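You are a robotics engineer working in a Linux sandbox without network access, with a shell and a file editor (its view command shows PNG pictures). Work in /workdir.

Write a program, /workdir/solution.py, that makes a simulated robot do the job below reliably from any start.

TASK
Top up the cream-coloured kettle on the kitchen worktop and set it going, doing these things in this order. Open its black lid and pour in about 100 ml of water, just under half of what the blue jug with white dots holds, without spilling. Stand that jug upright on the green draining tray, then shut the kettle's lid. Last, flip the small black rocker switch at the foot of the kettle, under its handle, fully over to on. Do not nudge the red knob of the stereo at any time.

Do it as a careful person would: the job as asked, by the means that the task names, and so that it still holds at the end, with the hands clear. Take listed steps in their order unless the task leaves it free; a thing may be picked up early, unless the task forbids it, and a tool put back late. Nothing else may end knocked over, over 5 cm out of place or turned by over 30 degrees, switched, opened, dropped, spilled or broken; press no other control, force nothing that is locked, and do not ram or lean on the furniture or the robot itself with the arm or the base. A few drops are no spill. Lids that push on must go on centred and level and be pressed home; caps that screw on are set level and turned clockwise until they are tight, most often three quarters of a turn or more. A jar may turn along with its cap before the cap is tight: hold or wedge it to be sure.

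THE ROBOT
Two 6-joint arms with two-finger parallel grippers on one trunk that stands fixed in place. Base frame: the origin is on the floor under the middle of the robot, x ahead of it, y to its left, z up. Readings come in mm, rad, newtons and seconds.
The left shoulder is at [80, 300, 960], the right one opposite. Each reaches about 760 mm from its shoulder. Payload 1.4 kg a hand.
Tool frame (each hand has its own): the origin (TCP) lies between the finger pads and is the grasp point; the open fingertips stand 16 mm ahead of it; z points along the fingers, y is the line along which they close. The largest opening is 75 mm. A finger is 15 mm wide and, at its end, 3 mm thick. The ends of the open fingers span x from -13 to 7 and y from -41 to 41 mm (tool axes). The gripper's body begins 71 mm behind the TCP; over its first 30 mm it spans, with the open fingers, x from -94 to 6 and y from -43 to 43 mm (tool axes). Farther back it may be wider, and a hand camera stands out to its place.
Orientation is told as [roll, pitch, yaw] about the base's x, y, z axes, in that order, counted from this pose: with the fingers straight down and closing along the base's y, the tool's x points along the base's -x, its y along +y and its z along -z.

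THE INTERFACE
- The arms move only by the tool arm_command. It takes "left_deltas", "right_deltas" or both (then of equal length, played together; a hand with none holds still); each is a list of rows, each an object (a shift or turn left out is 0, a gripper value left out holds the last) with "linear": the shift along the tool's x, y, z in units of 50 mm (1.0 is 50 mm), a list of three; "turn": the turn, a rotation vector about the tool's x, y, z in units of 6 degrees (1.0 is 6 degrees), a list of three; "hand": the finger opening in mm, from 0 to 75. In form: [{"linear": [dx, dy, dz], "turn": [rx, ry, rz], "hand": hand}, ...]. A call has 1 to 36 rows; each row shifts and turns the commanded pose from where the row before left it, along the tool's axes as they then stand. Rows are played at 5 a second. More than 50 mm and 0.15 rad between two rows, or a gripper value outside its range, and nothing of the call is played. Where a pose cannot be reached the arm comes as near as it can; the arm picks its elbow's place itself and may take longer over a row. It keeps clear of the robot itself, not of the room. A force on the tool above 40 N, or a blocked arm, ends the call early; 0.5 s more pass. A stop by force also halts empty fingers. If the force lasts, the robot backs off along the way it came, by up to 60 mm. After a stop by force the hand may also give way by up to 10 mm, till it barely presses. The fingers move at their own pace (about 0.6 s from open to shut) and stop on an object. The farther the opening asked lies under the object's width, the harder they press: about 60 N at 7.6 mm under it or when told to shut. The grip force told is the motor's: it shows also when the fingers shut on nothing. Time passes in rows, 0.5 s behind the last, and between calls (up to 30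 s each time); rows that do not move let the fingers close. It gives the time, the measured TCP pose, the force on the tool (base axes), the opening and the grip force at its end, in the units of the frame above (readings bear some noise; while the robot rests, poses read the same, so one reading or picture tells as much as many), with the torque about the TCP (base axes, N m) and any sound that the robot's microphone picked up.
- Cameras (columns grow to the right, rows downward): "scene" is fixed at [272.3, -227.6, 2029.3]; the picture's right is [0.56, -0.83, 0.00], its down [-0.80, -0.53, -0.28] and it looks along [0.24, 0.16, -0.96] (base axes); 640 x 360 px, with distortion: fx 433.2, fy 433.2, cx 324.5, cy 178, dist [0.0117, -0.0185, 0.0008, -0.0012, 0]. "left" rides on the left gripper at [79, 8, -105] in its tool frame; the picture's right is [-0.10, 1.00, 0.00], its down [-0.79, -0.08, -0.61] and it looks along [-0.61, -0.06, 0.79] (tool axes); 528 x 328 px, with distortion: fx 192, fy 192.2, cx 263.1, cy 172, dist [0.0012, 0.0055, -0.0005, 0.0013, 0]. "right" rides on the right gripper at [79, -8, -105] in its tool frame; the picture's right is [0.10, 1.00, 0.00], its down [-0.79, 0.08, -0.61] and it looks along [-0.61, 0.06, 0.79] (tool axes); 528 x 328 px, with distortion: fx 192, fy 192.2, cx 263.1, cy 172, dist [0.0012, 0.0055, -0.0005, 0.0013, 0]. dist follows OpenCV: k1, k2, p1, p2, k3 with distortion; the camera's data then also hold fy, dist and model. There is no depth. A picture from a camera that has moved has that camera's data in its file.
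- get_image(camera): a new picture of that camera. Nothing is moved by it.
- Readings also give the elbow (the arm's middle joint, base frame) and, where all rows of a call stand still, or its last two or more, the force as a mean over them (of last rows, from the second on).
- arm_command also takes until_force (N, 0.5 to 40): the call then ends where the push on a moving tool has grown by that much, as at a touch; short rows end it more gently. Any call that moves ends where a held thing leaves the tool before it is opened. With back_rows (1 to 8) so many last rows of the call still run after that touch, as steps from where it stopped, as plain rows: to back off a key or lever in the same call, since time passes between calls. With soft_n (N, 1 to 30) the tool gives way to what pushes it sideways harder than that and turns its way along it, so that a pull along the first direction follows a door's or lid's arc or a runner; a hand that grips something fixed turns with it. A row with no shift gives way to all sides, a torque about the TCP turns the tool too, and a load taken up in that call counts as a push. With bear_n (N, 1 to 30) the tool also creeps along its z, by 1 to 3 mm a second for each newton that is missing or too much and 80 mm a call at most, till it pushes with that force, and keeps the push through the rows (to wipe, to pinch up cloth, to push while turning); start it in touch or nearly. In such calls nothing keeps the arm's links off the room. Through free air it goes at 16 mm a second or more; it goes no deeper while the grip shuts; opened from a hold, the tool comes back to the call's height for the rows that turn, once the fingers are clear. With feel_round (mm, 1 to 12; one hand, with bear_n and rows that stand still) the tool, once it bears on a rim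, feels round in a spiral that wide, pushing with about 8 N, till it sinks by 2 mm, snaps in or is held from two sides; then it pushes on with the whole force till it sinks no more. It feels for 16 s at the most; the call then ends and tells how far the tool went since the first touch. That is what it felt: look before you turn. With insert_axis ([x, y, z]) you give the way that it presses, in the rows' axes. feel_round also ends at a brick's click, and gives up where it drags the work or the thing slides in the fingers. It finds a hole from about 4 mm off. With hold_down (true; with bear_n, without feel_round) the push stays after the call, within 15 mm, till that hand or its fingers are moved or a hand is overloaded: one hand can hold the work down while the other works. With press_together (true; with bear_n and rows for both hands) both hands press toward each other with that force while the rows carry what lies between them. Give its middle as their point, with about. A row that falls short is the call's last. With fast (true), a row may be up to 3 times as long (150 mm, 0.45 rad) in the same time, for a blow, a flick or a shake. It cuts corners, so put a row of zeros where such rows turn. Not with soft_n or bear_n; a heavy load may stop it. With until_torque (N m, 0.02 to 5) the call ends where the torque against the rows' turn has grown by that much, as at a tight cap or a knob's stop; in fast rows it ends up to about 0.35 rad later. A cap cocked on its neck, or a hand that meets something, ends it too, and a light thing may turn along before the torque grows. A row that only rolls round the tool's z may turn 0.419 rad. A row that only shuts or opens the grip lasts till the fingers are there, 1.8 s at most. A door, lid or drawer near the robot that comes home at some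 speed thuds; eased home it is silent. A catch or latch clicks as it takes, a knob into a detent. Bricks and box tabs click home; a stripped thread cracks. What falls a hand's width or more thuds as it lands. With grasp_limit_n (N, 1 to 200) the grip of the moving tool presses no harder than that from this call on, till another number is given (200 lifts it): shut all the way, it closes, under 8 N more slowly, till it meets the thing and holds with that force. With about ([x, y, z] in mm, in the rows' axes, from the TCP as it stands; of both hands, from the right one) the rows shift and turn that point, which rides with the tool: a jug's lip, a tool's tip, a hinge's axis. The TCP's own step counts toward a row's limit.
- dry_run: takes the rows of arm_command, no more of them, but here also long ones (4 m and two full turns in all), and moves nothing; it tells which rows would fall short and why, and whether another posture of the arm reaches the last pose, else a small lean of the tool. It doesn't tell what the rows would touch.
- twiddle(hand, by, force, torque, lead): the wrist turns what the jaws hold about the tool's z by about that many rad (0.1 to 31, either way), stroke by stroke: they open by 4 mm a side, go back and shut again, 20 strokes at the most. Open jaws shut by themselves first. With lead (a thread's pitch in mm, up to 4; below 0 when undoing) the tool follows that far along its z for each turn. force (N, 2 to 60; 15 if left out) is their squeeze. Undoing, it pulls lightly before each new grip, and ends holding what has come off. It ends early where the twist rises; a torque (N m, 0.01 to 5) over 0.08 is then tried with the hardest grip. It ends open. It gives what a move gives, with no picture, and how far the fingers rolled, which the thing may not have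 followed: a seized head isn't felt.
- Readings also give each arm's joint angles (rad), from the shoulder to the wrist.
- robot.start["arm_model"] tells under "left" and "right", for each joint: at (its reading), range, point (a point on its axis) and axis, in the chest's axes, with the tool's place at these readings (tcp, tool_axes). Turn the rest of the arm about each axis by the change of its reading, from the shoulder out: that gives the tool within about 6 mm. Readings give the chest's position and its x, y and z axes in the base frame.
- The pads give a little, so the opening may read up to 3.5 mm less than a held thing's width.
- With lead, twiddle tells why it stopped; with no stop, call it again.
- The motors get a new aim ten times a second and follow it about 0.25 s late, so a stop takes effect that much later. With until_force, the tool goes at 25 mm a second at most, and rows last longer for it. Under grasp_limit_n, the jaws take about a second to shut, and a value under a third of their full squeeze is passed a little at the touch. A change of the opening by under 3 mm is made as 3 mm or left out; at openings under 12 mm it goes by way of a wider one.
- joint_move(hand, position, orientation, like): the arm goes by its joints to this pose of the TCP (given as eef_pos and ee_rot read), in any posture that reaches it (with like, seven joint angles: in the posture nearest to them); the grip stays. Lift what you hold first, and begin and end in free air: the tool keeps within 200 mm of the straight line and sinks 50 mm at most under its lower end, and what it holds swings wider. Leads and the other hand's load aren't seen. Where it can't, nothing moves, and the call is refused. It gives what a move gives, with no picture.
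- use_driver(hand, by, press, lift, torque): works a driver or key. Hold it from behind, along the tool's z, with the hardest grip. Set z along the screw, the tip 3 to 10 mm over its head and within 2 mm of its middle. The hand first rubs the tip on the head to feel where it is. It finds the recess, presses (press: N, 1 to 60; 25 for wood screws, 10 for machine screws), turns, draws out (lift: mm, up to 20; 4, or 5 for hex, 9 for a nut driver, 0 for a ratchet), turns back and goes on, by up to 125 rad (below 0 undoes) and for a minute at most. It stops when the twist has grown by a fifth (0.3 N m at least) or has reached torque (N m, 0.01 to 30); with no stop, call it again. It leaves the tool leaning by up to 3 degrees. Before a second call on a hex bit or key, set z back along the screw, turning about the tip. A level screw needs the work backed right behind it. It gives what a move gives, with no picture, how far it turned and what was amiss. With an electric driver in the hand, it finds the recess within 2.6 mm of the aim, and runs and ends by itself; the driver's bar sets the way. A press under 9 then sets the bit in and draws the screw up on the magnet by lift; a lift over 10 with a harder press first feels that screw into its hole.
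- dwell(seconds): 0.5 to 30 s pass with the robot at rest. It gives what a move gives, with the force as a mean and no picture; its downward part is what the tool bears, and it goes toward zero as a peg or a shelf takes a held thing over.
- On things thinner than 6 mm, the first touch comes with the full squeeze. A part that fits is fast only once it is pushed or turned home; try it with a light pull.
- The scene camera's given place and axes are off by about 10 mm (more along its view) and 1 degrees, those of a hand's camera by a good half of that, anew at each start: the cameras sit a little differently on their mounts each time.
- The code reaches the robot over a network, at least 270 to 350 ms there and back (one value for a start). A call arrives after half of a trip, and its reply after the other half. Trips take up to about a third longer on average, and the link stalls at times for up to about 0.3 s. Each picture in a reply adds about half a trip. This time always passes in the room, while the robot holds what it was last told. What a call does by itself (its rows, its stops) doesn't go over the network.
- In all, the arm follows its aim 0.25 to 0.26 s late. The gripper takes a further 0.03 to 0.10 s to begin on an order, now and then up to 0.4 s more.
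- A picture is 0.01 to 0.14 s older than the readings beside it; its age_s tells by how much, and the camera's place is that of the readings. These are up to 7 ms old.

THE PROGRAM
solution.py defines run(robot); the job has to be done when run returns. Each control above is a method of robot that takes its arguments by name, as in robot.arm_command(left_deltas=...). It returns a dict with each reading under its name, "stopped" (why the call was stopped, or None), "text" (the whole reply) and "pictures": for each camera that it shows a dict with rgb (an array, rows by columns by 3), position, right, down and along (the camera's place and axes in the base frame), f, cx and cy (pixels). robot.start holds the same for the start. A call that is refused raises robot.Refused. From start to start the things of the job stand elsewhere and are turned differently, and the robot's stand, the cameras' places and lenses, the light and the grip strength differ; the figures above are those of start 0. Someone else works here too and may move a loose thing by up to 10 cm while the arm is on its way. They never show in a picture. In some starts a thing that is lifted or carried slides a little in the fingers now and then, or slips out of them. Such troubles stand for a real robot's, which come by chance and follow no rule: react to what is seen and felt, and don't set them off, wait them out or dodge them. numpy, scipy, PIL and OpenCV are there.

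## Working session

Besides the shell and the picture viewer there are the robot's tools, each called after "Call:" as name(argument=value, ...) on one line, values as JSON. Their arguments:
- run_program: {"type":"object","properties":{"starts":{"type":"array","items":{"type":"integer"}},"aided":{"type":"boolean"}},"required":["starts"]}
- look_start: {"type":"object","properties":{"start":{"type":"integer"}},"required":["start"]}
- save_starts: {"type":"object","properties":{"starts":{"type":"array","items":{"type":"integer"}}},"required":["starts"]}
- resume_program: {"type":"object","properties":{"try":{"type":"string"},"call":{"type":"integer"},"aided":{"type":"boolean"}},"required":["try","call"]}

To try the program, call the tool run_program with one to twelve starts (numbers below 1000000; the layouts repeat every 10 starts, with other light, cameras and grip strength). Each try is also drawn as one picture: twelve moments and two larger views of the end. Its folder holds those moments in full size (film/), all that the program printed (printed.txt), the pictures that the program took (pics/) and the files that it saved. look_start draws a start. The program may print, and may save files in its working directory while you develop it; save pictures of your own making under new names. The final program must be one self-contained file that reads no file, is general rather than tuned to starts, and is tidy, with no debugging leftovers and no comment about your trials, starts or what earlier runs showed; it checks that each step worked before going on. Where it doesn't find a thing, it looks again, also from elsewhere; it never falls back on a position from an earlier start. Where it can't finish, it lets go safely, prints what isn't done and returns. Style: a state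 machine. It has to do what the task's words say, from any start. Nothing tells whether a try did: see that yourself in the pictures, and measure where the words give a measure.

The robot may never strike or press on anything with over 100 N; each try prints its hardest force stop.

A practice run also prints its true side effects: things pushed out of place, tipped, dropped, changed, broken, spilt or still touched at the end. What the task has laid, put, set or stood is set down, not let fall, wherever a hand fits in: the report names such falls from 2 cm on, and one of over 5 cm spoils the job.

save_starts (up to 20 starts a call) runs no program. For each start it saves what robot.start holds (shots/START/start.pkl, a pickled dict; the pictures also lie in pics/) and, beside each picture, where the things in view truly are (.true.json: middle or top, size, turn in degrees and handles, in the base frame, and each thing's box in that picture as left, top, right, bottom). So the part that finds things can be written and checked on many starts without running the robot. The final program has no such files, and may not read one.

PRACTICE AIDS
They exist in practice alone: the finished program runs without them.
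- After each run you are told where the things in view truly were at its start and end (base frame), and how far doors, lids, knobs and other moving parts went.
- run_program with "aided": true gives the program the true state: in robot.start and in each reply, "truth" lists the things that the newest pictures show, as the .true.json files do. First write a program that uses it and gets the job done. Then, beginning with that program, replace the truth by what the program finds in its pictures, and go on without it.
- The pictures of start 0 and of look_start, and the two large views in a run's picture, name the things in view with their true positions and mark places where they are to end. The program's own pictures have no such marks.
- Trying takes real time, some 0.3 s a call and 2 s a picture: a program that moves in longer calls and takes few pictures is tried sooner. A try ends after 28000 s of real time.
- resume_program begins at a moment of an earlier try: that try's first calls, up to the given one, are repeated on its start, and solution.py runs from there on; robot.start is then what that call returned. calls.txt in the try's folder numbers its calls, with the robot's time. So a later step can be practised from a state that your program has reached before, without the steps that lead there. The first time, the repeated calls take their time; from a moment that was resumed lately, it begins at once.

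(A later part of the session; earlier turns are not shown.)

View /workdir/pics/m0.png

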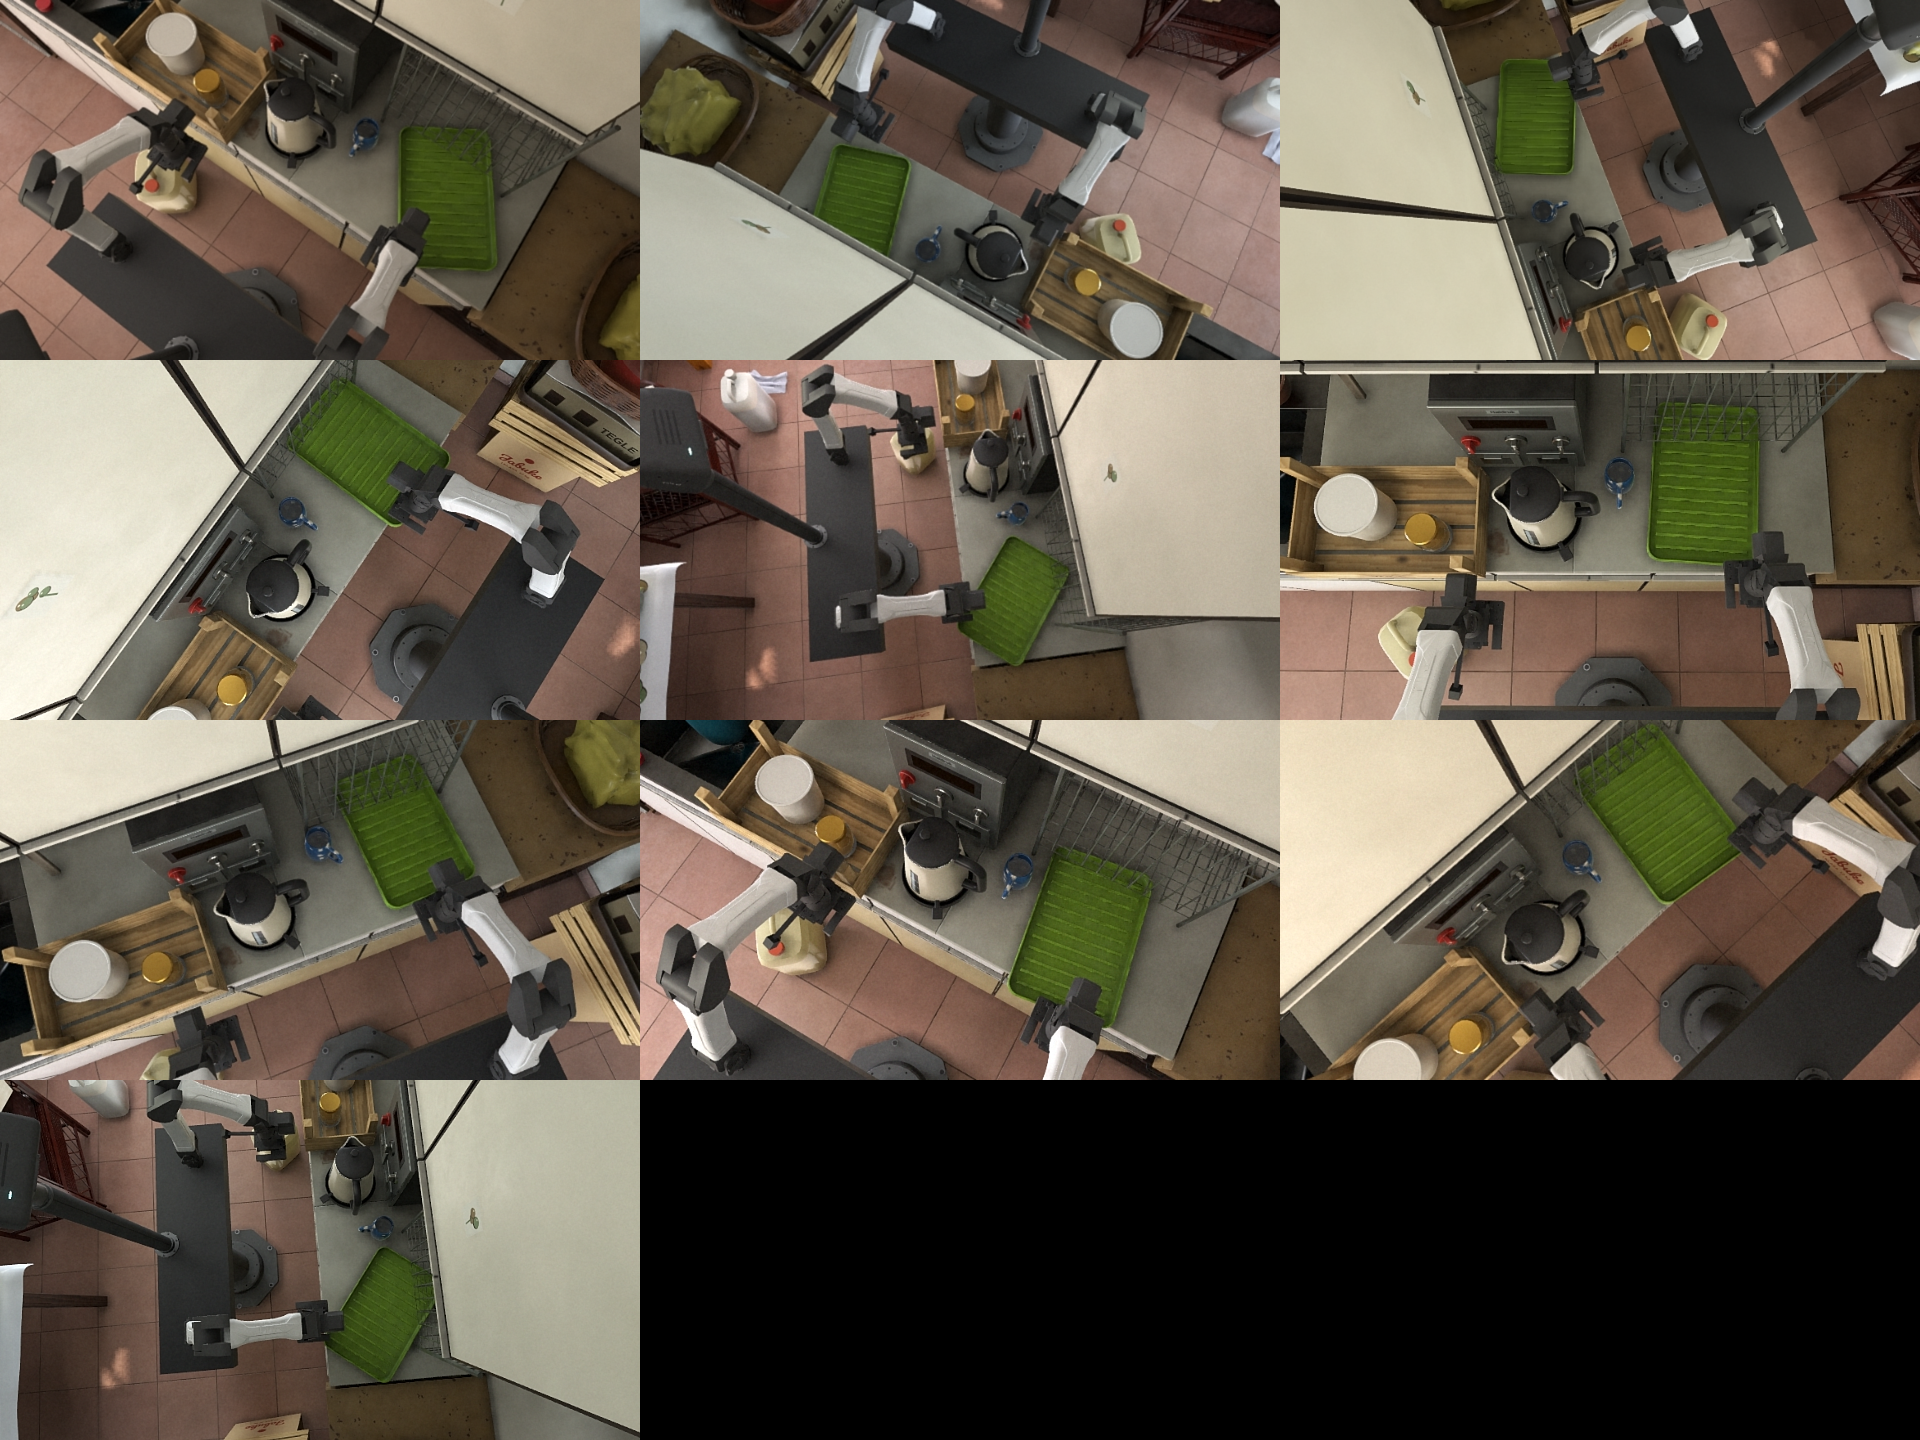

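```bash
cd /workdir; cat > util.py <<'E'
import cv2,numpy as np,json,pickle
def proj(p,P):
    P=np.atleast_2d(np.asarray(P,float))-np.asarray(p['position'])
    x=P@np.asarray(p['right']);y=P@np.asarray(p['down']);z=P@np.asarray(p['along'])
    x=x/z;y=y/z
    k1,k2,p1,p2,k3=p['dist'];r=x*x+y*y
    g=1+k1*r+k2*r*r+k3*r**3
    xd=x*g+2*p1*x*y+p2*(r+2*x*x);yd=y*g+p1*(r+2*y*y)+2*p2*x*y
    return np.stack([p['f']*xd+p['cx'],p['fy']*yd+p['cy']],1)
def load(s):
    d=pickle.load(open(f'shots/{s}/start.pkl','rb'))
    T={}
    for c in ('scene','left','right'):
        for t in json.load(open(f'shots/{s}/pics/000_{c}.true.json'))['things']: T[t['name']]=t
    return d,T
E
python3 -c "
from util import *
ims=[]
for s in (5,7,0,9,15,17):
    d,T=load(s);p=d['pictures']['scene']
    c=proj(p,np.array(T['kettle']['centre'])+[20,-30,0])[0].astype(int)
    im=cv2.copyMakeBorder(p['rgb'][...,::-1],100,100,100,100,0)
    cr=im[c[1]+100-75:c[1]+100+75,c[0]+100-100:c[0]+100+100]
    ims.append(cv2.resize(cr,None,fx=3.2,fy=3.2,interpolation=cv2.INTER_CUBIC))
cv2.imwrite('pics/z.png',np.vstack([np.hstack(ims[:3]),np.hstack(ims[3:])]))
"
```

```text
(no output)
```

View /workdir/pics/z.png

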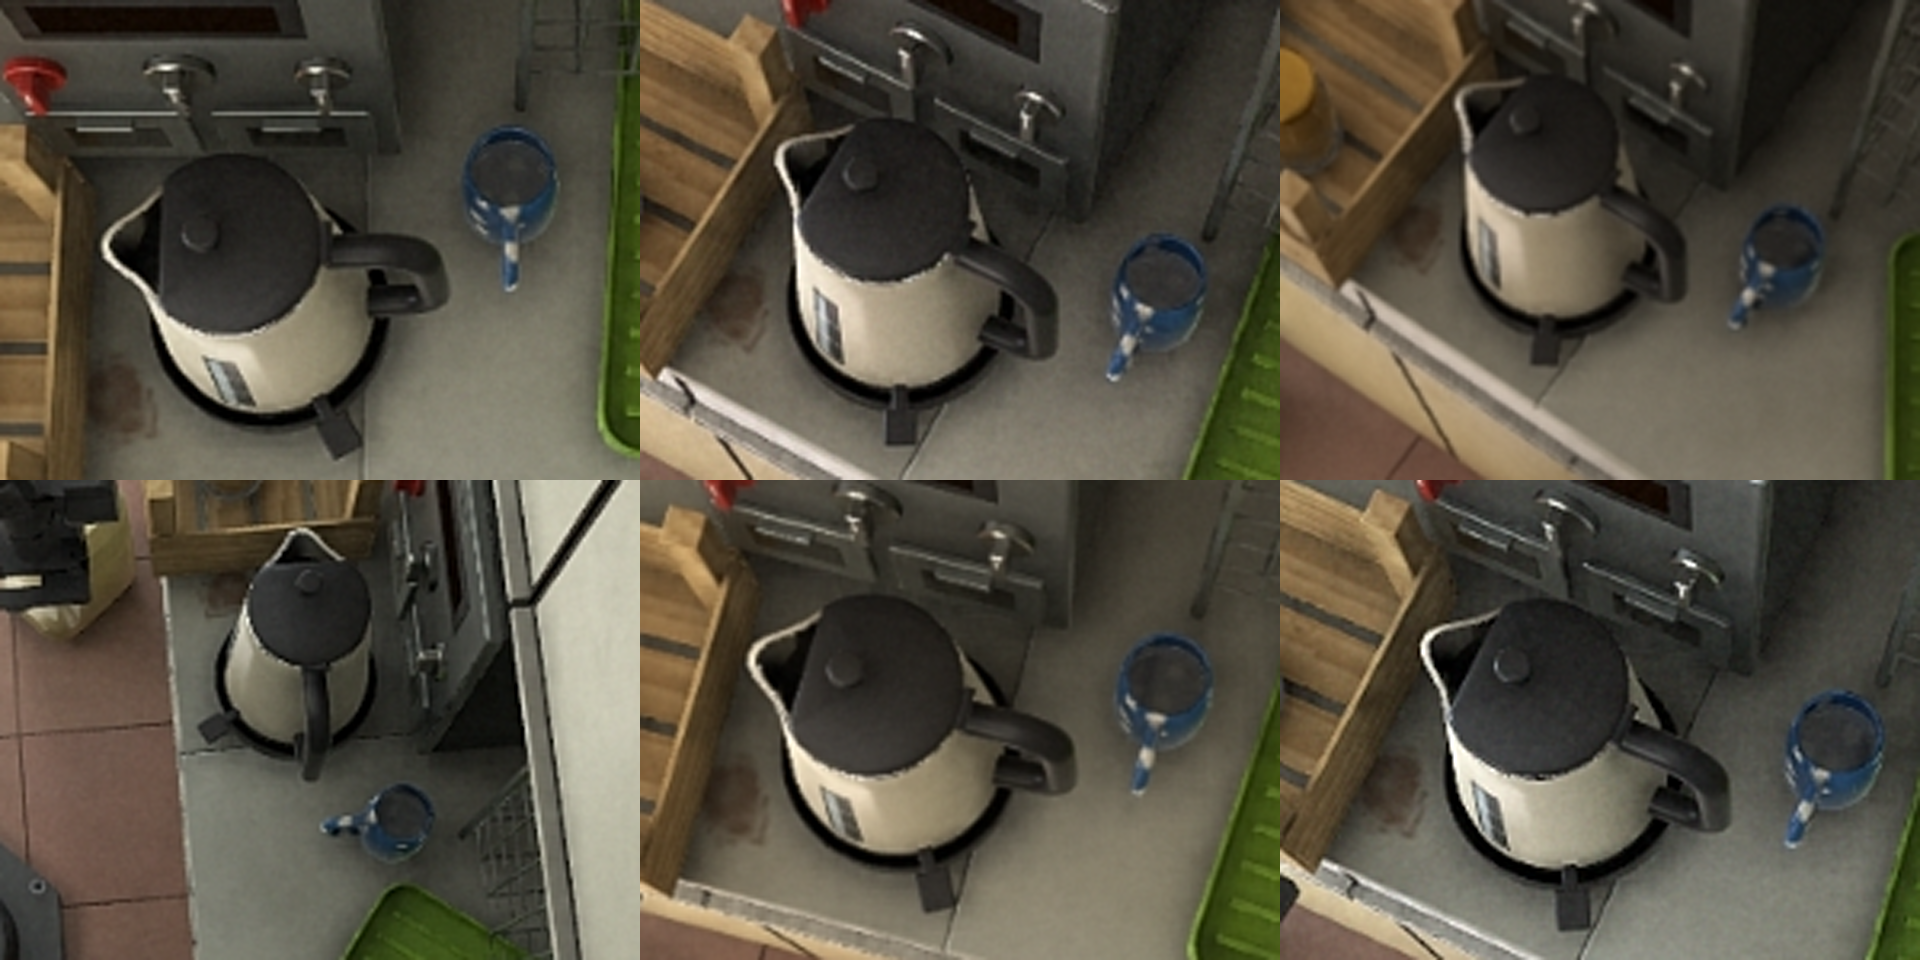

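```bash
cd /workdir; cat > lib0.py <<'E'
import math, pickle, time
import numpy as np, cv2
from scipy.spatial.transform import Rotation as Rot
R0=np.diag([-1.,1.,-1.])
def rot_of(rpy): return Rot.from_euler('xyz',rpy).as_matrix()@R0
def rpy_of(R): return Rot.from_matrix(R@R0.T).as_euler('xyz')
def rv(v): return Rot.from_rotvec(v).as_matrix()
def log(R): return Rot.from_matrix(R).as_rotvec()
def D(r,p,y): return rot_of(np.radians([r,p,y]))
np.set_printoptions(precision=1,suppress=True,linewidth=200)
class X:
    def __init__(s,robot):
        s.robot=robot; s.r=robot.start; s.log=[]
        s.cmd={h:s.pose(h) for h in('left','right')}
    def pose(s,h): return np.array(s.r[h+'_eef_pos'],float),rot_of(s.r[h+'_ee_rot'])
    def rows(s,p0,Ra,p1,Rb,step=30,ang=0.1,hand=None):
        w=log(Ra.T@Rb); n=max(1,int(np.ceil(max(np.linalg.norm(p1-p0)/step,np.linalg.norm(w)/ang))))
        out=[];R=Ra
        for i in range(n):
            row={'linear':list(R.T@(p1-p0)/n/50),'turn':list(w/n/np.radians(6))}
            if hand is not None: row['hand']=hand
            out.append(row);R=R@rv(w/n)
        return out
    def go(s,h,p,R=None,step=30,ang=0.1,hand=None,frm='cmd',**kw):
        p0,Ra=s.cmd[h] if frm=='cmd' else s.pose(h)
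        p=np.array(p,float);R=Ra if R is None else R
        rows=s.rows(p0,Ra,p,R,step,ang,hand)
        for i in range(0,len(rows),36):
            s.r=s.robot.arm_command(**{h+'_deltas':rows[i:i+36]},**kw)
            if s.r['stopped']: break
        s.cmd[h]=(p,R)
        q,Q=s.pose(h)
        print(h,'t',s.r['t'],'cmd',p,'err',q-p,'rot err',np.degrees(log(Q@R.T)),'F',s.r[h+'_ft_force'],'q',s.r[h+'_joint angles'],'open',s.r[h+'_opening'],'stop',s.r['stopped'],list(s.r.get('pictures',{})))
        return s.r
    def pic(s,c,name):
        r=s.robot.get_image(camera=c); s.log.append((name,c,r))
        pickle.dump(s.log,open('log.pkl','wb'))
        return r
E
cat > e1.py <<'E'
def run(robot):
    x=X(robot)
    T={t['name']:t for t in robot.start['truth']} if isinstance(robot.start['truth'],list) else robot.start['truth']
    print(robot.start['truth'])
    x.go('right',[400,-300,1000],D(0,0,0))
    print(x.r['text']); print([k for k in x.r])
    x.go('right',[400,-300,1000],D(0,0,0))
    x.go('right',[400,-300,1000],D(0,0,0))
    x.go('right',[450,-150,1000],D(0,-10,20)); r=x.pic('right','a'); print(r['text']); print([k for k in r])
    x.go('right',[580,-80,980],D(0,0,20)); x.pic('right','b')
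    x.go('right',[560,-60,920],D(0,-30,10)); x.pic('right','c')
    x.go('right',[600,-250,930],D(0,-30,60)); x.pic('right','d')
    x.go('right',[450,-250,1000],D(0,0,0))
    x.go('left',[306,300,1100],D(0,0,0))
    x.go('left',[500,200,1130],D(0,-10,-30)); x.pic('left','e')
    x.go('left',[440,160,1060],D(0,-45,-20)); x.pic('left','f');x.pic('scene','g')
    x.go('left',[400,100,920],D(0,-30,-20)); x.pic('left','h');x.pic('scene','i')
E
cat lib0.py e1.py > solution.py
```

```text
(no output)
```

Call:
run_program(starts=[0], aided=true)

```text
start 0: the program ran to its end; ended at 27 s after 21 calls; force stops 0; side effects: none; picture: runs/003_start0/film.png
truly, at the start (base frame, mm): kettle lid middle [611.0, 117.0, 1045.0], turned to -0.0 degrees (shut 0.0, open 82.0); coffee bean jug middle [676.0, -60.0, 875.0], turned 180.0 degrees; kettle middle [610.0, 89.0, 944.0], turned -90.0 degrees; draining tray middle [685.0, -338.0, 842.0], turned -58.0 degrees; kettle switch middle [513.0, 65.0, 868.0], turned to -0.0 degrees (shut 0.0, open 14.0); stereo power knob middle [727.0, 255.0, 1020.0], turned to 0.0 degrees (shut 0.0, open 70.0); honey jar middle [560.0, 380.0, 883.0], turned -120.0 degrees; honey jar lid middle [560.0, 380.0, 936.0], turned -120.0 degrees; far kitchen drawer middle [657.0, -360.0, 725.0], slid to 0.0 (shut 0.0, open 343.0); low crate middle [585.0, 470.0, 915.0], turned -90.0 degrees; kettle base middle [610.0, 120.0, 841.0], turned -90.0 degrees; cream tub middle [610.0, 540.0, 897.0], turned -140.0 degrees; cream tub cap middle [610.0, 540.0, 957.0], turned -140.0 degrees; near kitchen drawer middle [657.0, 480.0, 725.0], slid to 0.0 (shut 0.0, open 343.0); near cassette flap middle [731.0, 225.0, 911.0],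 turned to -0.0 degrees (shut 0.0, open 38.0)
truly, at the end (base frame, mm): kettle lid middle [611.0, 117.0, 1045.0], turned to -0.0 degrees (shut 0.0, open 82.0); coffee bean jug middle [676.0, -60.0, 875.0], turned 180.0 degrees; kettle middle [610.0, 89.0, 944.0], turned -90.0 degrees; draining tray middle [685.0, -338.0, 842.0], turned -58.0 degrees; kettle switch middle [513.0, 65.0, 868.0], turned to -0.0 degrees (shut 0.0, open 14.0); stereo power knob middle [727.0, 255.0, 1020.0], turned to 0.0 degrees (shut 0.0, open 70.0); kettle base middle [610.0, 120.0, 841.0], turned -90.0 degrees; honey jar middle [560.0, 380.0, 883.0], turned -120.0 degrees; honey jar lid middle [560.0, 380.0, 936.0], turned -120.0 degrees; far kitchen drawer middle [657.0, -360.0, 725.0], slid to 0.0 (shut 0.0, open 343.0); middle kitchen drawer middle [657.0, 60.0, 725.0], slid to 0.0 (shut 0.0, open 343.0)
truly, parts that move: kettle lid turns from 0 (shut) to 82 (open) degrees: -0 at the start, -0 to -0 on the way, -0 at the end; kettle switch turns from 0 (shut) to 14 (open) degrees: -0 at the start, -0 to -0 on the way, -0 at the end; stereo power knob turns from 0 (shut) to 70 (open) degrees: 0 at the start, 0 to 0 on the way, 0 at the end; far kitchen drawer slides from 0 (shut) to 343 (open) mm: 0 at the start, 0 to 0 on the way, 0 at the end; near kitchen drawer slides from 0 (shut) to 343 (open) mm: 0 at the start, 0 to 0 on the way, 0 at the end; near cassette flap turns from 0 (shut) to 38 (open) degrees: -0 at the start, -0 to -0 on the way, -0 at the end; stereo tuning knob turns from 0 (shut) to 270 (open) degrees: 0 at the start, 0 to 0 on the way, 0 at the end; far cassette flap turns from 0 (shut) to 38 (open) degrees: -0 at the start, -0 to -0 on the way, -0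 at the end

chest axes: [[1.0, 0.0, 0.0], [0.0, 1.0, 0.0], [0.0, 0.0, 1.0]]
['stopped', 'text', 't', 'left_eef_pos', 'left_ee_rot', 'left_ft_force', 'left_ft_torque', 'left_opening', 'left_gripper_force', 'left_joint angles', 'left_elbow', 'right_eef_pos', 'right_ee_rot', 'right_ft_force', 'right_ft_torque', 'right_opening', 'right_gripper_force', 'right_joint angles', 'right_elbow', "right joints allow a turn about the tool's z of", 'chest position', 'chest axes', 'truth', 'pictures']
right t 2.6 cmd [ 400. -300. 1000.] err [-1.6 -0.9 -1.3] rot err [-0.3 -0.2  0.2] F [-4.1, 0.2, -2.0] q [0.0, 0.442, 0.0, 1.208, 1.489, 1.576, -0.003] open 74.9 stop None []
right t 3.6 cmd [ 400. -300. 1000.] err [-1.5 -1.  -1.3] rot err [-0.3 -0.2  0.1] F [-3.9, 0.1, -2.9] q [0.0, 0.442, 0.0, 1.208, 1.489, 1.576, -0.003] open 74.9 stop None []
right t 5.8 cmd [ 450. -150. 1000.] err [-0.5 -1.5  2.9] rot err [ 0.5 -0.3 -0.5] F [-11.7, -5.1, -5.5] q [0.361, 0.63, 0.0, 0.883, 1.447, 1.569, 0.023] open 74.9 stop None []
taken
['stopped', 'text', 'taken', 'truth', 'pictures']
right t 7.3 cmd [580. -80. 980.] err [-105.6  -60.2   19.1] rot err [  4.6 -11.7  -0.4] F [-12.1, -5.4, -6.9] q [0.365, 0.742, 0.0, 0.712, 1.47, 1.569, 0.023] open 74.9 stop None []
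right t 9.9 cmd [560. -60. 920.] err [-107.7  -61.6   13.9] rot err [ 3.1 -7.7  0.3] F [6.9, 3.2, 1.2] q [0.459, 0.215, 0.0, 1.868, 0.41, 1.719, 0.239] open 74.9 stop None []
right t 13.0 cmd [ 600. -250.  930.] err [-111.8  -60.8   12.4] rot err [ 2.8 -9.1 -0.3] F [-6.2, 1.7, -2.7] q [-0.152, 0.34, 0.0, 1.627, 0.805, 1.018, -1.119] open 74.9 stop None []
right t 16.8 cmd [ 450. -250. 1000.] err [-116.7  -64.   -13.4] rot err [ 3.2 -8.4  0.3] F [0.5, -0.9, -0.4] q [-0.08, 0.04, 0.0, 1.744, 1.215, 1.503, -0.08] open 74.9 stop None []
left t 18.8 cmd [ 306.  300. 1100.] err [ -2.6   2.1 -67.5] rot err [ 0.2  0.1 -0. ] F [-3.2, -0.2, -3.8] q [-0.007, 0.079, 0.0, 1.536, 1.531, 1.574, -0.005] open 74.9 stop None []
left t 20.1 cmd [ 500.  200. 1130.] err [-164.3   87.   -91.7] rot err [ 2.4  7.3 25.4] F [-4.3, -0.2, -2.6] q [0.052, 0.171, 0.0, 1.4, 1.529, 1.573, -0.028] open 74.9 stop None []
left t 22.8 cmd [ 440.  160. 1060.] err [-146.8   62.7  -85.3] rot err [ 1.9  8.1 24.6] F [2.4, -0.3, 2.9] q [0.464, -0.48, 0.0, 2.279, 0.78, 1.897, 0.447] open 74.9 stop None []
left t 25.8 cmd [400. 100. 920.] err [-136.5   53.   -79.3] rot err [ 1.9  7.2 24.8] F [-1.9, 0.7, 2.6] q [0.698, -0.052, 0.0, 2.457, 0.457, 1.857, 0.738] open 74.9 stop None []
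```

```bash
cd /workdir/runs/003_start0; ls . pics film; cat calls.txt | cut -c1-250; head -c 9000 printed.txt | tail -n +2 | cut -c1-300 | head -40
```

```text
.:
calls.txt
film
film.png
log.pkl
pics
printed.txt
solution.py

film:
00_0s.png
01_6s.png
02_6s.png
03_13s.png
04_13s.png
05_19s.png
06_19s.png
07_24s.png
08_24s.png
09_27s.png
10_27s.png
11_27s.png

pics:
000_left.json
000_left.png
000_right.json
000_right.png
000_scene.json
000_scene.png
006_right.json
006_right.png
008_right.json
008_right.png
010_right.json
010_right.png
013_right.json
013_right.png
018_left.json
018_left.png
020_left.json
020_left.png
021_scene.json
021_scene.png
023_left.json
023_left.png
024_scene.json
024_scene.png
1 1.5 s arm_command
2 2.6 s arm_command
3 3.6 s arm_command
4 5.8 s arm_command
5 6.2 s get_image
6 7.3 s arm_command
7 7.7 s get_image
8 9.9 s arm_command
9 10.2 s get_image
10 13.0 s arm_command
11 13.3 s get_image
12 16.8 s arm_command
13 18.8 s arm_command
14 20.1 s arm_command
15 20.4 s get_image
16 22.8 s arm_command
17 23.1 s get_image
18 23.7 s get_image
19 25.8 s arm_command
20 26.1 s get_image
21 26.7 s get_image
right t 1.5 cmd [ 400. -300. 1000.] err [-1.7 -0.9 -1.4] rot err [-0.3 -0.1  0.2] F [-5.3, 0.8, -2.6] q [0.0, 0.442, 0.0, 1.208, 1.489, 1.576, -0.003] open 74.9 stop None []
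t: 1.5
left_eef_pos: [306.2, 301.8, 885.0]
left_ee_rot: [0.003, -0.002, -0.002]
left_ft_force: [-0.3, 0.2, -0.1]
left_ft_torque: [-0.02, -0.04, -0.01]
left_opening: 74.9
left_gripper_force: 0.1
left_joint angles: [-0.005, 0.138, 0.0, 2.063, 0.937, 1.574, -0.005]
left_elbow: [115.9, 299.9, 1220.8]
right_eef_pos: [398.3, -300.9, 998.6]
right_ee_rot: [-0.005, -0.002, 0.003]
right_ft_force: [-5.3, 0.8, -2.6]
right_ft_torque: [-0.04, -0.08, 0.02]
right_opening: 74.9
right_gripper_force: 0.0
right_joint angles: [0.0, 0.442, 0.0, 1.208, 1.489, 1.576, -0.003]
right_elbow: [192.9, -300.1, 1199.1]
right joints allow a turn about the tool's z of: [2.094, -2.094]
chest position: [0.0, -0.1, 960.0]
chest axes: [[1.0, 0.0, 0.0], [0.0, 1.0, 0.0], [0.0, 0.0, 1.0]]
['stopped', 'text', 't', 'left_eef_pos', 'left_ee_rot', 'left_ft_force', 'left_ft_torque', 'left_opening', 'left_gripper_force', 'left_joint angles', 'left_elbow', 'right_eef_pos', 'right_ee_rot', 'right_ft_force', 'right_ft_torque', 'right_opening', 'right_gripper_force', 'right_joint angles', 'rig
right t 2.6 cmd [ 400. -300. 1000.] err [-1.6 -0.9 -1.3] rot err [-0.3 -0.2  0.2] F [-4.1, 0.2, -2.0] q [0.0, 0.442, 0.0, 1.208, 1.489, 1.576, -0.003] open 74.9 stop None []
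right t 3.6 cmd [ 400. -300. 1000.] err [-1.5 -1.  -1.3] rot err [-0.3 -0.2  0.1] F [-3.9, 0.1, -2.9] q [0.0, 0.442, 0.0, 1.208, 1.489, 1.576, -0.003] open 74.9 stop None []
right t 5.8 cmd [ 450. -150. 1000.] err [-0.5 -1.5  2.9] rot err [ 0.5 -0.3 -0.5] F [-11.7, -5.1, -5.5] q [0.361, 0.63, 0.0, 0.883, 1.447, 1.569, 0.023] open 74.9 stop None []
taken
['stopped', 'text', 'taken', 'truth', 'pictures']
right t 7.3 cmd [580. -80. 980.] err [-105.6  -60.2   19.1] rot err [  4.6 -11.7  -0.4] F [-12.1, -5.4, -6.9] q [0.365, 0.742, 0.0, 0.712, 1.47, 1.569, 0.023] open 74.9 stop None []
right t 9.9 cmd [560. -60. 920.] err [-107.7  -61.6   13.9] rot err [ 3.1 -7.7  0.3] F [6.9, 3.2, 1.2] q [0.459, 0.215, 0.0, 1.868, 0.41, 1.719, 0.239] open 74.9 stop None []
right t 13.0 cmd [ 600. -250.  930.] err [-111.8  -60.8   12.4] rot err [ 2.8 -9.1 -0.3] F [-6.2, 1.7, -2.7] q [-0.152, 0.34, 0.0, 1.627, 0.805, 1.018, -1.119] open 74.9 stop None []
right t 16.8 cmd [ 450. -250. 1000.] err [-116.7  -64.   -13.4] rot err [ 3.2 -8.4  0.3] F [0.5, -0.9, -0.4] q [-0.08, 0.04, 0.0, 1.744, 1.215, 1.503, -0.08] open 74.9 stop None []
left t 18.8 cmd [ 306.  300. 1100.] err [ -2.6   2.1 -67.5] rot err [ 0.2  0.1 -0. ] F [-3.2, -0.2, -3.8] q [-0.007, 0.079, 0.0, 1.536, 1.531, 1.574, -0.005] open 74.9 stop None []
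left t 20.1 cmd [ 500.  200. 1130.] err [-164.3   87.   -91.7] rot err [ 2.4  7.3 25.4] F [-4.3, -0.2, -2.6] q [0.052, 0.171, 0.0, 1.4, 1.529, 1.573, -0.028] open 74.9 stop None []
left t 22.8 cmd [ 440.  160. 1060.] err [-146.8   62.7  -85.3] rot err [ 1.9  8.1 24.6] F [2.4, -0.3, 2.9] q [0.464, -0.48, 0.0, 2.279, 0.78, 1.897, 0.447] open 74.9 stop None []
left t 25.8 cmd [400. 100. 920.] err [-136.5   53.   -79.3] rot err [ 1.9  7.2 24.8] F [-1.9, 0.7, 2.6] q [0.698, -0.052, 0.0, 2.457, 0.457, 1.857, 0.738] open 74.9 stop None []
```

View /workdir/runs/003_start0/film.png

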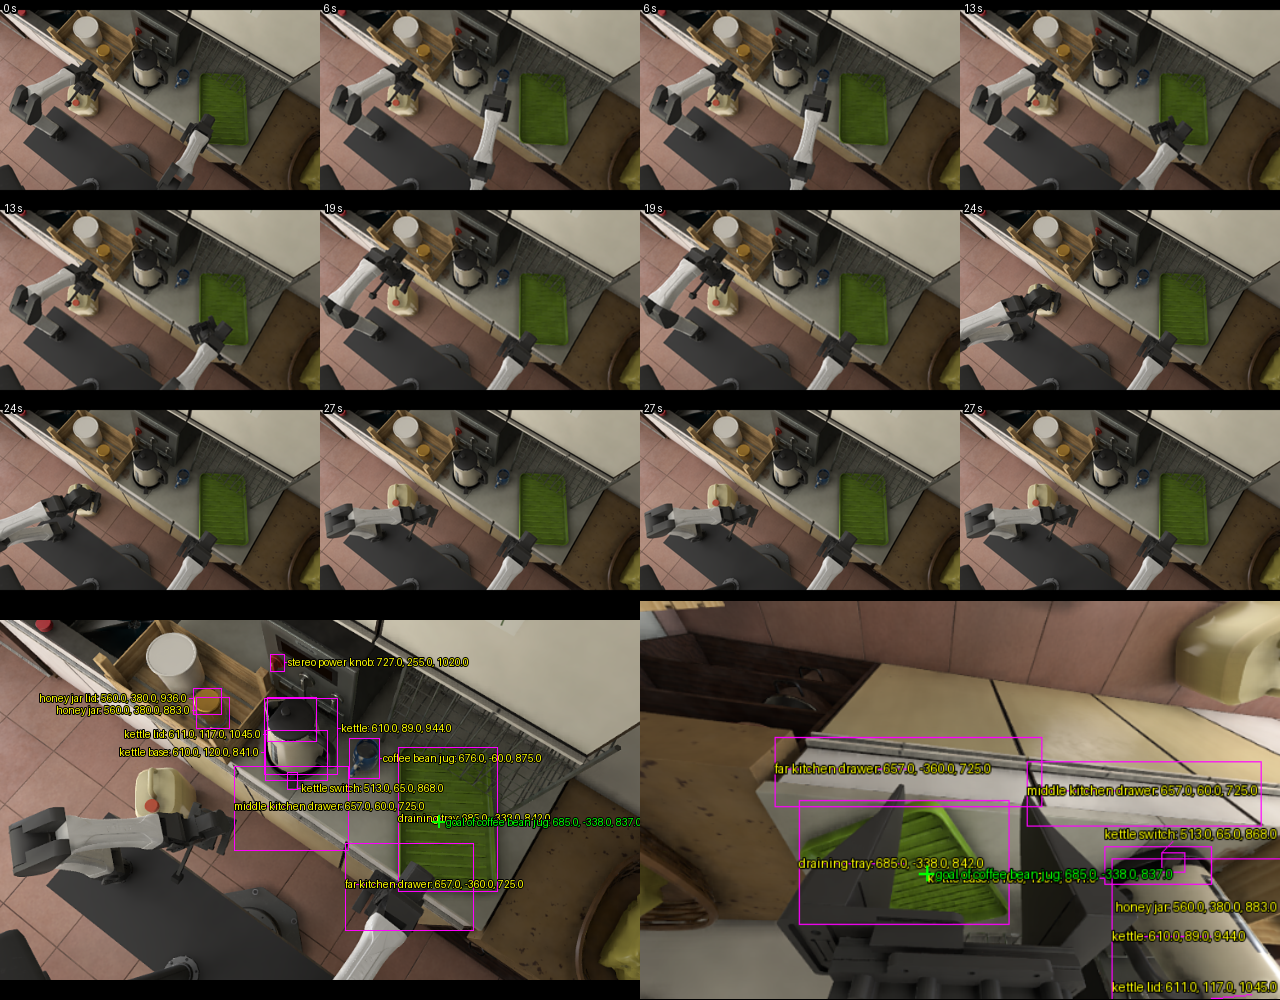

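```bash
cd /workdir; cat >> lib0.py <<'E'
class Kin:
    def __init__(s,start,h):
        m=start['arm_model'][h]; s.idx=[0,1,3,4,5,6]
        c=np.array(start['chest position']);A=np.array(start['chest axes']).T
        s.at=np.array(m['at'])[s.idx]; s.rng=np.array(m['range'])[s.idx]
        s.pt=np.array(m['point'])[s.idx]@A.T+c; s.ax=np.array(m['axis'])[s.idx]@A.T
        s.ax/=np.linalg.norm(s.ax,axis=1)[:,None]
        s.tcp=A@np.array(m['tcp'])+c; s.R=A@Rot.from_matrix(np.array(m['tool_axes']).T).as_matrix()
    def fk(s,q,full=False):
        R=np.eye(3);t=np.zeros(3);P=[];W=[]
        for i in range(6):
            P.append(R@s.pt[i]+t);W.append(R@s.ax[i])
            Q=cv2.Rodrigues(s.ax[i]*(q[i]-s.at[i]))[0]
            t=R@(s.pt[i]-Q@s.pt[i])+t;R=R@Q
        if full: return R@s.tcp+t,R@s.R,np.array(P),np.array(W)
        return R@s.tcp+t,R@s.R
    def ik(s,p,R,q=None):
        q=np.array([0,.6,1.4,0.,1.57,0]) if q is None else np.array(q,float)
        for it in range(80):
            a,A,P,W=s.fk(q,True)
            e=np.r_[(p-a)/200,log(R@A.T)]
            if np.linalg.norm(e)<1e-4:break
            J=np.vstack([np.cross(W,a-P).T/200,W.T])
            dq=np.linalg.solve(J.T@J+1e-3*np.eye(6),J.T@e)
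            q=np.clip(q+dq*min(1,0.4/np.abs(dq).max()),s.rng[:,0],s.rng[:,1])
        return q,np.linalg.norm(e)*200
def aim(az,dip,roll=0):
    return rv([0,0,np.radians(az)])@rv([0,np.radians(dip-90),0])@R0@rv([0,0,np.radians(roll)])
E
cat > t1.py <<'E'
from lib0 import *
from util import *
d,T=load(0)
K={h:Kin(d,h) for h in('left','right')}
np.set_printoptions(precision=2)
print(K['right'].fk([0.361, 0.63,  0.883, 1.447, 1.569, 0.023])[0],rpy_of(K['right'].fk([0.361, 0.63,  0.883, 1.447, 1.569, 0.023])[1]))
print(K['left'].fk([0.698, -0.052, 2.457, 0.457, 1.857, 0.738])[0])
print(aim(0,30))
for h,p in (('right',[624,-60,884]),('right',[624,40,884]),('right',[674,-60,884]),('left',[624,-60,884]),('left',[624,-110,884]),('left',[610,133,1068]),('left',[610,83,1068]),('left',[660,133,1068]),('right',[610,233,1068]),('right',[509,162,872]),('left',[509,12,872])):
    for az in (0,30) if h=='right' else (0,-30):
        print(h,p,az,[ (dip,round(K[h].ik(np.array(p,float),aim(az,dip))[1])) for dip in (0,15,30,45,60,75,90)],K[h].ik(np.array(p,float),aim(az,30))[0])
E
python3 t1.py
```

```text
[ 449.49 -151.7  1003.09] [ 0.01 -0.18  0.34]
[264.05 152.91 840.92]
[[-0.5   0.    0.87]
 [ 0.    1.    0.  ]
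 [-0.87  0.   -0.5 ]]
right [624, -60, 884] 0 [(0, 0), (15, 0), (30, 0), (45, 0), (60, 24), (75, 76), (90, 110)] [ 0.5   0.8   1.41 -0.06  2.    0.27]
right [624, -60, 884] 30 [(0, 0), (15, 0), (30, 0), (45, 0), (60, 19), (75, 75), (90, 113)] [ 0.37  0.76  1.51 -0.16  1.44 -0.08]
right [624, 40, 884] 0 [(0, 0), (15, 0), (30, 0), (45, 20), (60, 68), (75, 117), (90, 152)] [0.66 1.05 0.93 0.22 2.13 0.37]
right [624, 40, 884] 30 [(0, 0), (15, 0), (30, 0), (45, 0), (60, 58), (75, 114), (90, 158)] [ 0.55  0.93  1.18 -0.02  1.59  0.01]
right [674, -60, 884] 0 [(0, 0), (15, 0), (30, 0), (45, 10), (60, 63), (75, 116), (90, 156)] [0.45 0.99 1.07 0.09 1.96 0.24]
right [674, -60, 884] 30 [(0, 0), (15, 0), (30, 0), (45, 1), (60, 58), (75, 115), (90, 158)] [ 0.34  0.94  1.16 -0.    1.41 -0.09]
left [624, -60, 884] 0 [(0, 0), (15, 0), (30, 0), (45, 30), (60, 78), (75, 126), (90, 162)] [0.68 1.13 0.76 0.31 2.15 0.39]
left [624, -60, 884] -30 [(0, 0), (15, 0), (30, 0), (45, 14), (60, 67), (75, 123), (90, 169)] [0.58 0.98 1.09 0.03 1.62 0.03]
left [624, -110, 884] 0 [(0, 0), (15, 0), (30, 17), (45, 59), (60, 105), (75, 151), (90, 189)] [0.75 1.3  0.44 0.49 2.2  0.43]
left [624, -110, 884] -30 [(0, 0), (15, 0), (30, 0), (45, 36), (60, 92), (75, 148), (90, 197)] [0.65 1.15 0.76 0.19 1.68 0.06]
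left [610, 133, 1068] 0 [(0, 0), (15, 0), (30, 0), (45, 9), (60, 64), (75, 90), (90, 125)] [0.37 0.5  1.16 0.46 1.89 0.19]
left [610, 133, 1068] -30 [(0, 0), (15, 0), (30, 0), (45, 5), (60, 63), (75, 90), (90, 125)] [ 0.23  0.49  1.19  0.44  1.32 -0.15]
left [610, 83, 1068] 0 [(0, 0), (15, 0), (30, 0), (45, 25), (60, 78), (75, 102), (90, 133)] [0.47 0.61 0.99 0.55 1.97 0.25]
left [610, 83, 1068] -30 [(0, 0), (15, 0), (30, 0), (45, 18), (60, 74), (75, 103), (90, 135)] [ 0.34  0.55  1.09  0.46  1.41 -0.09]
left [660, 133, 1068] 0 [(0, 0), (15, 0), (30, 0), (45, 43), (60, 99), (75, 130), (90, 157)] [0.34 0.77 0.73 0.62 1.86 0.17]
left [660, 133, 1068] -30 [(0, 0), (15, 0), (30, 0), (45, 43), (60, 98), (75, 130), (90, 157)] [ 0.21  0.76  0.74  0.61  1.3  -0.16]
right [610, 233, 1068] 0 [(0, 59), (15, 97), (30, 111), (45, 183), (60, 226), (75, 261), (90, 272)] [0.89 1.18 0.23 0.59 2.26 0.38]
right [610, 233, 1068] 30 [(0, 17), (15, 55), (30, 101), (45, 154), (60, 209), (75, 263), (90, 283)] [0.81 1.18 0.16 0.71 1.82 0.14]
right [509, 162, 872] 0 [(0, 0), (15, 0), (30, 0), (45, 26), (60, 64), (75, 104), (90, 117)] [0.96 1.16 0.73 0.47 2.36 0.62]
right [509, 162, 872] 30 [(0, 0), (15, 0), (30, 0), (45, 0), (60, 45), (75, 100), (90, 124)] [ 0.86  0.91  1.26 -0.05  1.86  0.17]
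left [509, 12, 872] 0 [(0, 0), (15, 0), (30, 0), (45, 0), (60, 0), (75, 4), (90, 41)] [ 0.72  0.59  1.81 -0.17  2.18  0.41]
left [509, 12, 872] -30 [(0, 0), (15, 0), (30, 0), (45, 0), (60, 0), (75, 1), (90, 44)] [ 0.58  0.52  1.97 -0.4   1.62  0.03]
```

```bash
cd /workdir; cat > e1.py <<'E'
def run(robot):
    x=X(robot)
    K={h:Kin(robot.start,h) for h in('left','right')}
    def go(h,p,R,**k):
        print('ik',K[h].ik(np.array(p,float),R)[1]); x.go(h,p,R,**k)
    go('right',[400,-300,990],aim(0,60))
    go('right',[480,-150,1000],aim(20,40)); x.pic('right','a')
    go('right',[620,-90,1000],aim(20,45)); x.pic('right','b')
    go('right',[570,-80,910],aim(20,35)); x.pic('right','c')
    go('right',[590,-70,900],aim(10,35)); x.pic('right','d');x.pic('scene','d')
    go('right',[570,-200,980],aim(20,35))
    go('right',[660,-170,960],aim(60,35)); x.pic('right','e')
    go('right',[660,-130,920],aim(70,35,0)); x.pic('right','e');x.pic('scene','e')
    go('right',[570,-250,1000],aim(0,10)); x.pic('right','e')
    go('right',[450,-250,1000],aim(0,40))
    go('left',[306,300,1000],aim(0,70))
    go('left',[420,220,1120],aim(-20,30)); x.pic('left','e')
    go('left',[540,150,1110],aim(-15,30)); x.pic('left','f');x.pic('scene','g')
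    go('left',[640,130,1180],aim(-15,20)); x.pic('left','f')
    go('left',[540,140,1070],aim(0,10)); x.pic('left','f')
    go('left',[420,140,1070],aim(0,10))
    go('left',[450,60,900],aim(0,40)); x.pic('left','h');x.pic('scene','i')
E
cat lib0.py e1.py > solution.py
cat > sheet.py <<'E'
import sys,cv2,numpy as np,glob,os
def sheet(files,out,cols=3,scale=1.2,flip=True):
    ims=[]
    for f in files:
        im=cv2.imread(f)
        if flip and 'scene' not in f: im=im[::-1,::-1]
        im=cv2.resize(im,(int(528*scale),int(328*scale)),interpolation=cv2.INTER_CUBIC)
        cv2.putText(im,os.path.basename(f),(5,15),0,0.5,(0,255,255),1);ims.append(im)
    while len(ims)%cols: ims.append(ims[0]*0)
    cv2.imwrite(out,np.vstack([np.hstack(ims[i:i+cols]) for i in range(0,len(ims),cols)]))
if __name__=='__main__':
    d=sys.argv[1];pat=sys.argv[2]
    fs=[f for f in sorted(glob.glob(f'{d}/pics/*{pat}*.png')) if '/000_' not in f]
    if len(sys.argv)>3: fs=eval('fs['+sys.argv[3]+']')
    sheet(fs,'pics/s.png')
E
```

```text
(no output)
```

Call:
run_program(starts=[0], aided=true)

```text
start 0: the program ran to its end; ended at 42 s after 33 calls; force stops 0; side effects: none; picture: runs/004_start0/film.png
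truly, at the start (base frame, mm): kettle lid middle [611.0, 117.0, 1045.0], turned to -0.0 degrees (shut 0.0, open 82.0); coffee bean jug middle [676.0, -60.0, 875.0], turned 180.0 degrees; kettle middle [610.0, 89.0, 944.0], turned -90.0 degrees; draining tray middle [685.0, -338.0, 842.0], turned -58.0 degrees; kettle switch middle [513.0, 65.0, 868.0], turned to -0.0 degrees (shut 0.0, open 14.0); stereo power knob middle [727.0, 255.0, 1020.0], turned to 0.0 degrees (shut 0.0, open 70.0); honey jar middle [560.0, 380.0, 883.0], turned -120.0 degrees; honey jar lid middle [560.0, 380.0, 936.0], turned -120.0 degrees; far kitchen drawer middle [657.0, -360.0, 725.0], slid to 0.0 (shut 0.0, open 343.0); low crate middle [585.0, 470.0, 915.0], turned -90.0 degrees; kettle base middle [610.0, 120.0, 841.0], turned -90.0 degrees; cream tub middle [610.0, 540.0, 897.0], turned -140.0 degrees; cream tub cap middle [610.0, 540.0, 957.0], turned -140.0 degrees; near kitchen drawer middle [657.0, 480.0, 725.0], slid to 0.0 (shut 0.0, open 343.0); near cassette flap middle [731.0, 225.0, 911.0], turned to -0.0 degrees (shut 0.0, open 38.0)
truly, at the end (base frame, mm): kettle lid middle [611.0, 117.0, 1045.0], turned to -0.0 degrees (shut 0.0, open 82.0); coffee bean jug middle [676.0, -60.0, 875.0], turned 180.0 degrees; kettle middle [610.0, 89.0, 944.0], turned -90.0 degrees; draining tray middle [685.0, -338.0, 842.0], turned -58.0 degrees; kettle switch middle [513.0, 65.0, 868.0], turned to -0.0 degrees (shut 0.0, open 14.0); stereo power knob middle [727.0, 255.0, 1020.0], turned to 0.0 degrees (shut 0.0, open 70.0); kettle base middle [610.0, 120.0, 841.0], turned -90.0 degrees; middle kitchen drawer middle [657.0, 60.0, 725.0], slid to 0.0 (shut 0.0, open 343.0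); far cassette flap middle [731.0, 95.0, 911.0], turned to -0.0 degrees (shut 0.0, open 38.0); stereo tuning knob middle [727.0, 65.0, 1020.0], turned to 0.0 degrees (shut 0.0, open 270.0); stereo volume knob middle [727.0, 160.0, 1020.0], turned to 0.0 degrees (shut 0.0, open 240.0); near cassette flap middle [731.0, 225.0, 911.0], turned to -0.0 degrees (shut 0.0, open 38.0); honey jar middle [560.0, 380.0, 883.0], turned -120.0 degrees; honey jar lid middle [560.0, 380.0, 936.0], turned -120.0 degrees; far kitchen drawer middle [657.0, -360.0, 725.0], slid to 0.0 (shut 0.0, open 343.0); low crate middle [585.0, 470.0, 915.0], turned -90.0 degrees
truly, parts that move: kettle lid turns from 0 (shut) to 82 (open) degrees: -0 at the start, -0 to -0 on the way, -0 at the end; kettle switch turns from 0 (shut) to 14 (open) degrees: -0 at the start, -0 to -0 on the way, -0 at the end; stereo power knob turns from 0 (shut) to 70 (open) degrees: 0 at the start, 0 to 0 on the way, 0 at the end; far kitchen drawer slides from 0 (shut) to 343 (open) mm: 0 at the start, 0 to 0 on the way, 0 at the end; near kitchen drawer slides from 0 (shut) to 343 (open) mm: 0 at the start, 0 to 0 on the way, 0 at the end; near cassette flap turns from 0 (shut) to 38 (open) degrees: -0 at the start, -0 to -0 on the way, -0 at the end; stereo tuning knob turns from 0 (shut) to 270 (open) degrees: 0 at the start, 0 to 0 on the way, 0 at the end; far cassette flap turns from 0 (shut) to 38 (open) degrees: -0 at the start, -0 to -0 on the way, -0 at the end
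.3 -0.8  0.3] F [-6.0, -3.4, 0.3] q [0.463, 0.623, 0.0, 1.585, -0.021, 1.799, 0.162] open 74.9 stop None []
ik 0.005205849995245489
right t 13.6 cmd [ 570. -200.  980.] err [ 3.6  0.1 -1.8] rot err [ 0.1 -0.1 -0.4] F [0.3, -0.3, -0.3] q [0.152, 0.337, 0.0, 1.7, 0.152, 1.414, -0.108] open 74.9 stop None []
ik 0.016123073040393846
right t 16.1 cmd [ 660. -170.  960.] err [ 3.2  0.8 10. ] rot err [-0.  -1.7 -0.2] F [-6.5, 0.1, 0.2] q [0.065, 1.134, 0.0, 0.335, 0.972, 0.826, -0.709] open 74.9 stop None []
ik 13.17389974276999
right t 17.6 cmd [ 660. -130.  920.] err [ -5.4 -31.9  10.5] rot err [-0.5  2.4 -7.6] F [-2.7, -0.9, -0.4] q [0.073, 1.229, 0.0, 0.274, 1.04, 0.801, -0.75] open 74.9 stop None []
ik 0.0002548618004112973
right t 22.2 cmd [ 570. -250. 1000.] err [-13.  -16.7  22.9] rot err [-0.1  0.3 -6.6] F [2.1, -0.2, -3.5] q [0.148, 0.106, 0.0, 2.168, -0.517, 1.831, 0.047] open 74.9 stop None []
ik 0.004100145549995064
right t 24.7 cmd [ 450. -250. 1000.] err [-12.6  -2.6  21.3] rot err [-0.6  0.5 -6.9] F [2.1, 0.4, -0.6] q [0.213, -0.154, 0.0, 1.998, 0.459, 1.831, 0.215] open 74.9 stop None []
ik 0.0001665203773471688
left t 26.4 cmd [ 306.  300. 1000.] err [ 0.   0.1 -3.6] rot err [ 0.2  0.5 -0.1] F [-3.3, 0.2, -4.3] q [0.002, -0.244, 0.0, 1.97, 1.075, 1.574, 0.0] open 74.9 stop None []
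ik 0.000831321607640527
left t 28.9 cmd [ 420.  220. 1120.] err [-2.6  1.6 -4.6] rot err [0.  0.9 0.4] F [0.8, -0.9, 0.8] q [0.15, -0.305, 0.0, 1.854, 0.571, 1.403, -0.096] open 74.9 stop None []
ik 0.0022773695094851767
left t 31.2 cmd [ 540.  150. 1110.] err [-2.9  1.8 -2.2] rot err [-0.   0.3 -0.4] F [-6.6, 2.0, -4.1] q [0.311, 0.176, 0.0, 1.447, 0.478, 1.607, 0.023] open 74.9 stop None []
ik 0.01081026400706274
left t 34.1 cmd [ 640.  130. 1180.] err [-2.8 -0.4  6.7] rot err [-0.2 -0.6  0.1] F [-12.0, 2.6, -6.9] q [0.295, 0.639, 0.0, 0.604, 0.668, 1.604, 0.012] open 74.9 stop None []
ik 0.005574406093749963
left t 36.5 cmd [ 540.  140. 1070.] err [ 1.9  1.8 -2.1] rot err [ 0.3  0.8 -0.1] F [6.7, -2.2, 0.8] q [0.45, 0.101, 0.0, 1.969, -0.291, 2.012, 0.086] open 74.9 stop None []
ik 0.018797369727235825
left t 38.7 cmd [ 420.  140. 1070.] err [3.  0.6 3.2] rot err [-0.2 -0.5  0. ] F [4.5, -2.2, 1.3] q [0.658, -0.302, 0.0, 2.323, -0.241, 2.218, 0.131] open 74.9 stop None []
ik 0.0007771430941214493
left t 41.2 cmd [450.  60. 900.] err [-0.8  2.   1.2] rot err [-0.1 -0.4  0.1] F [-4.8, 5.4, -0.8] q [0.688, 0.309, 0.0, 1.981, 0.101, 2.082, 0.485] open 74.9 stop None []
```

```bash
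cd /workdir; python3 - <<'E'
from sheet import *
fs=[f for f in sorted(glob.glob('runs/004_start0/pics/*.png')) if '/000_' not in f and 'scene' not in f]
sheet(fs,'pics/s.png')
E
```

```text
(no output)
```

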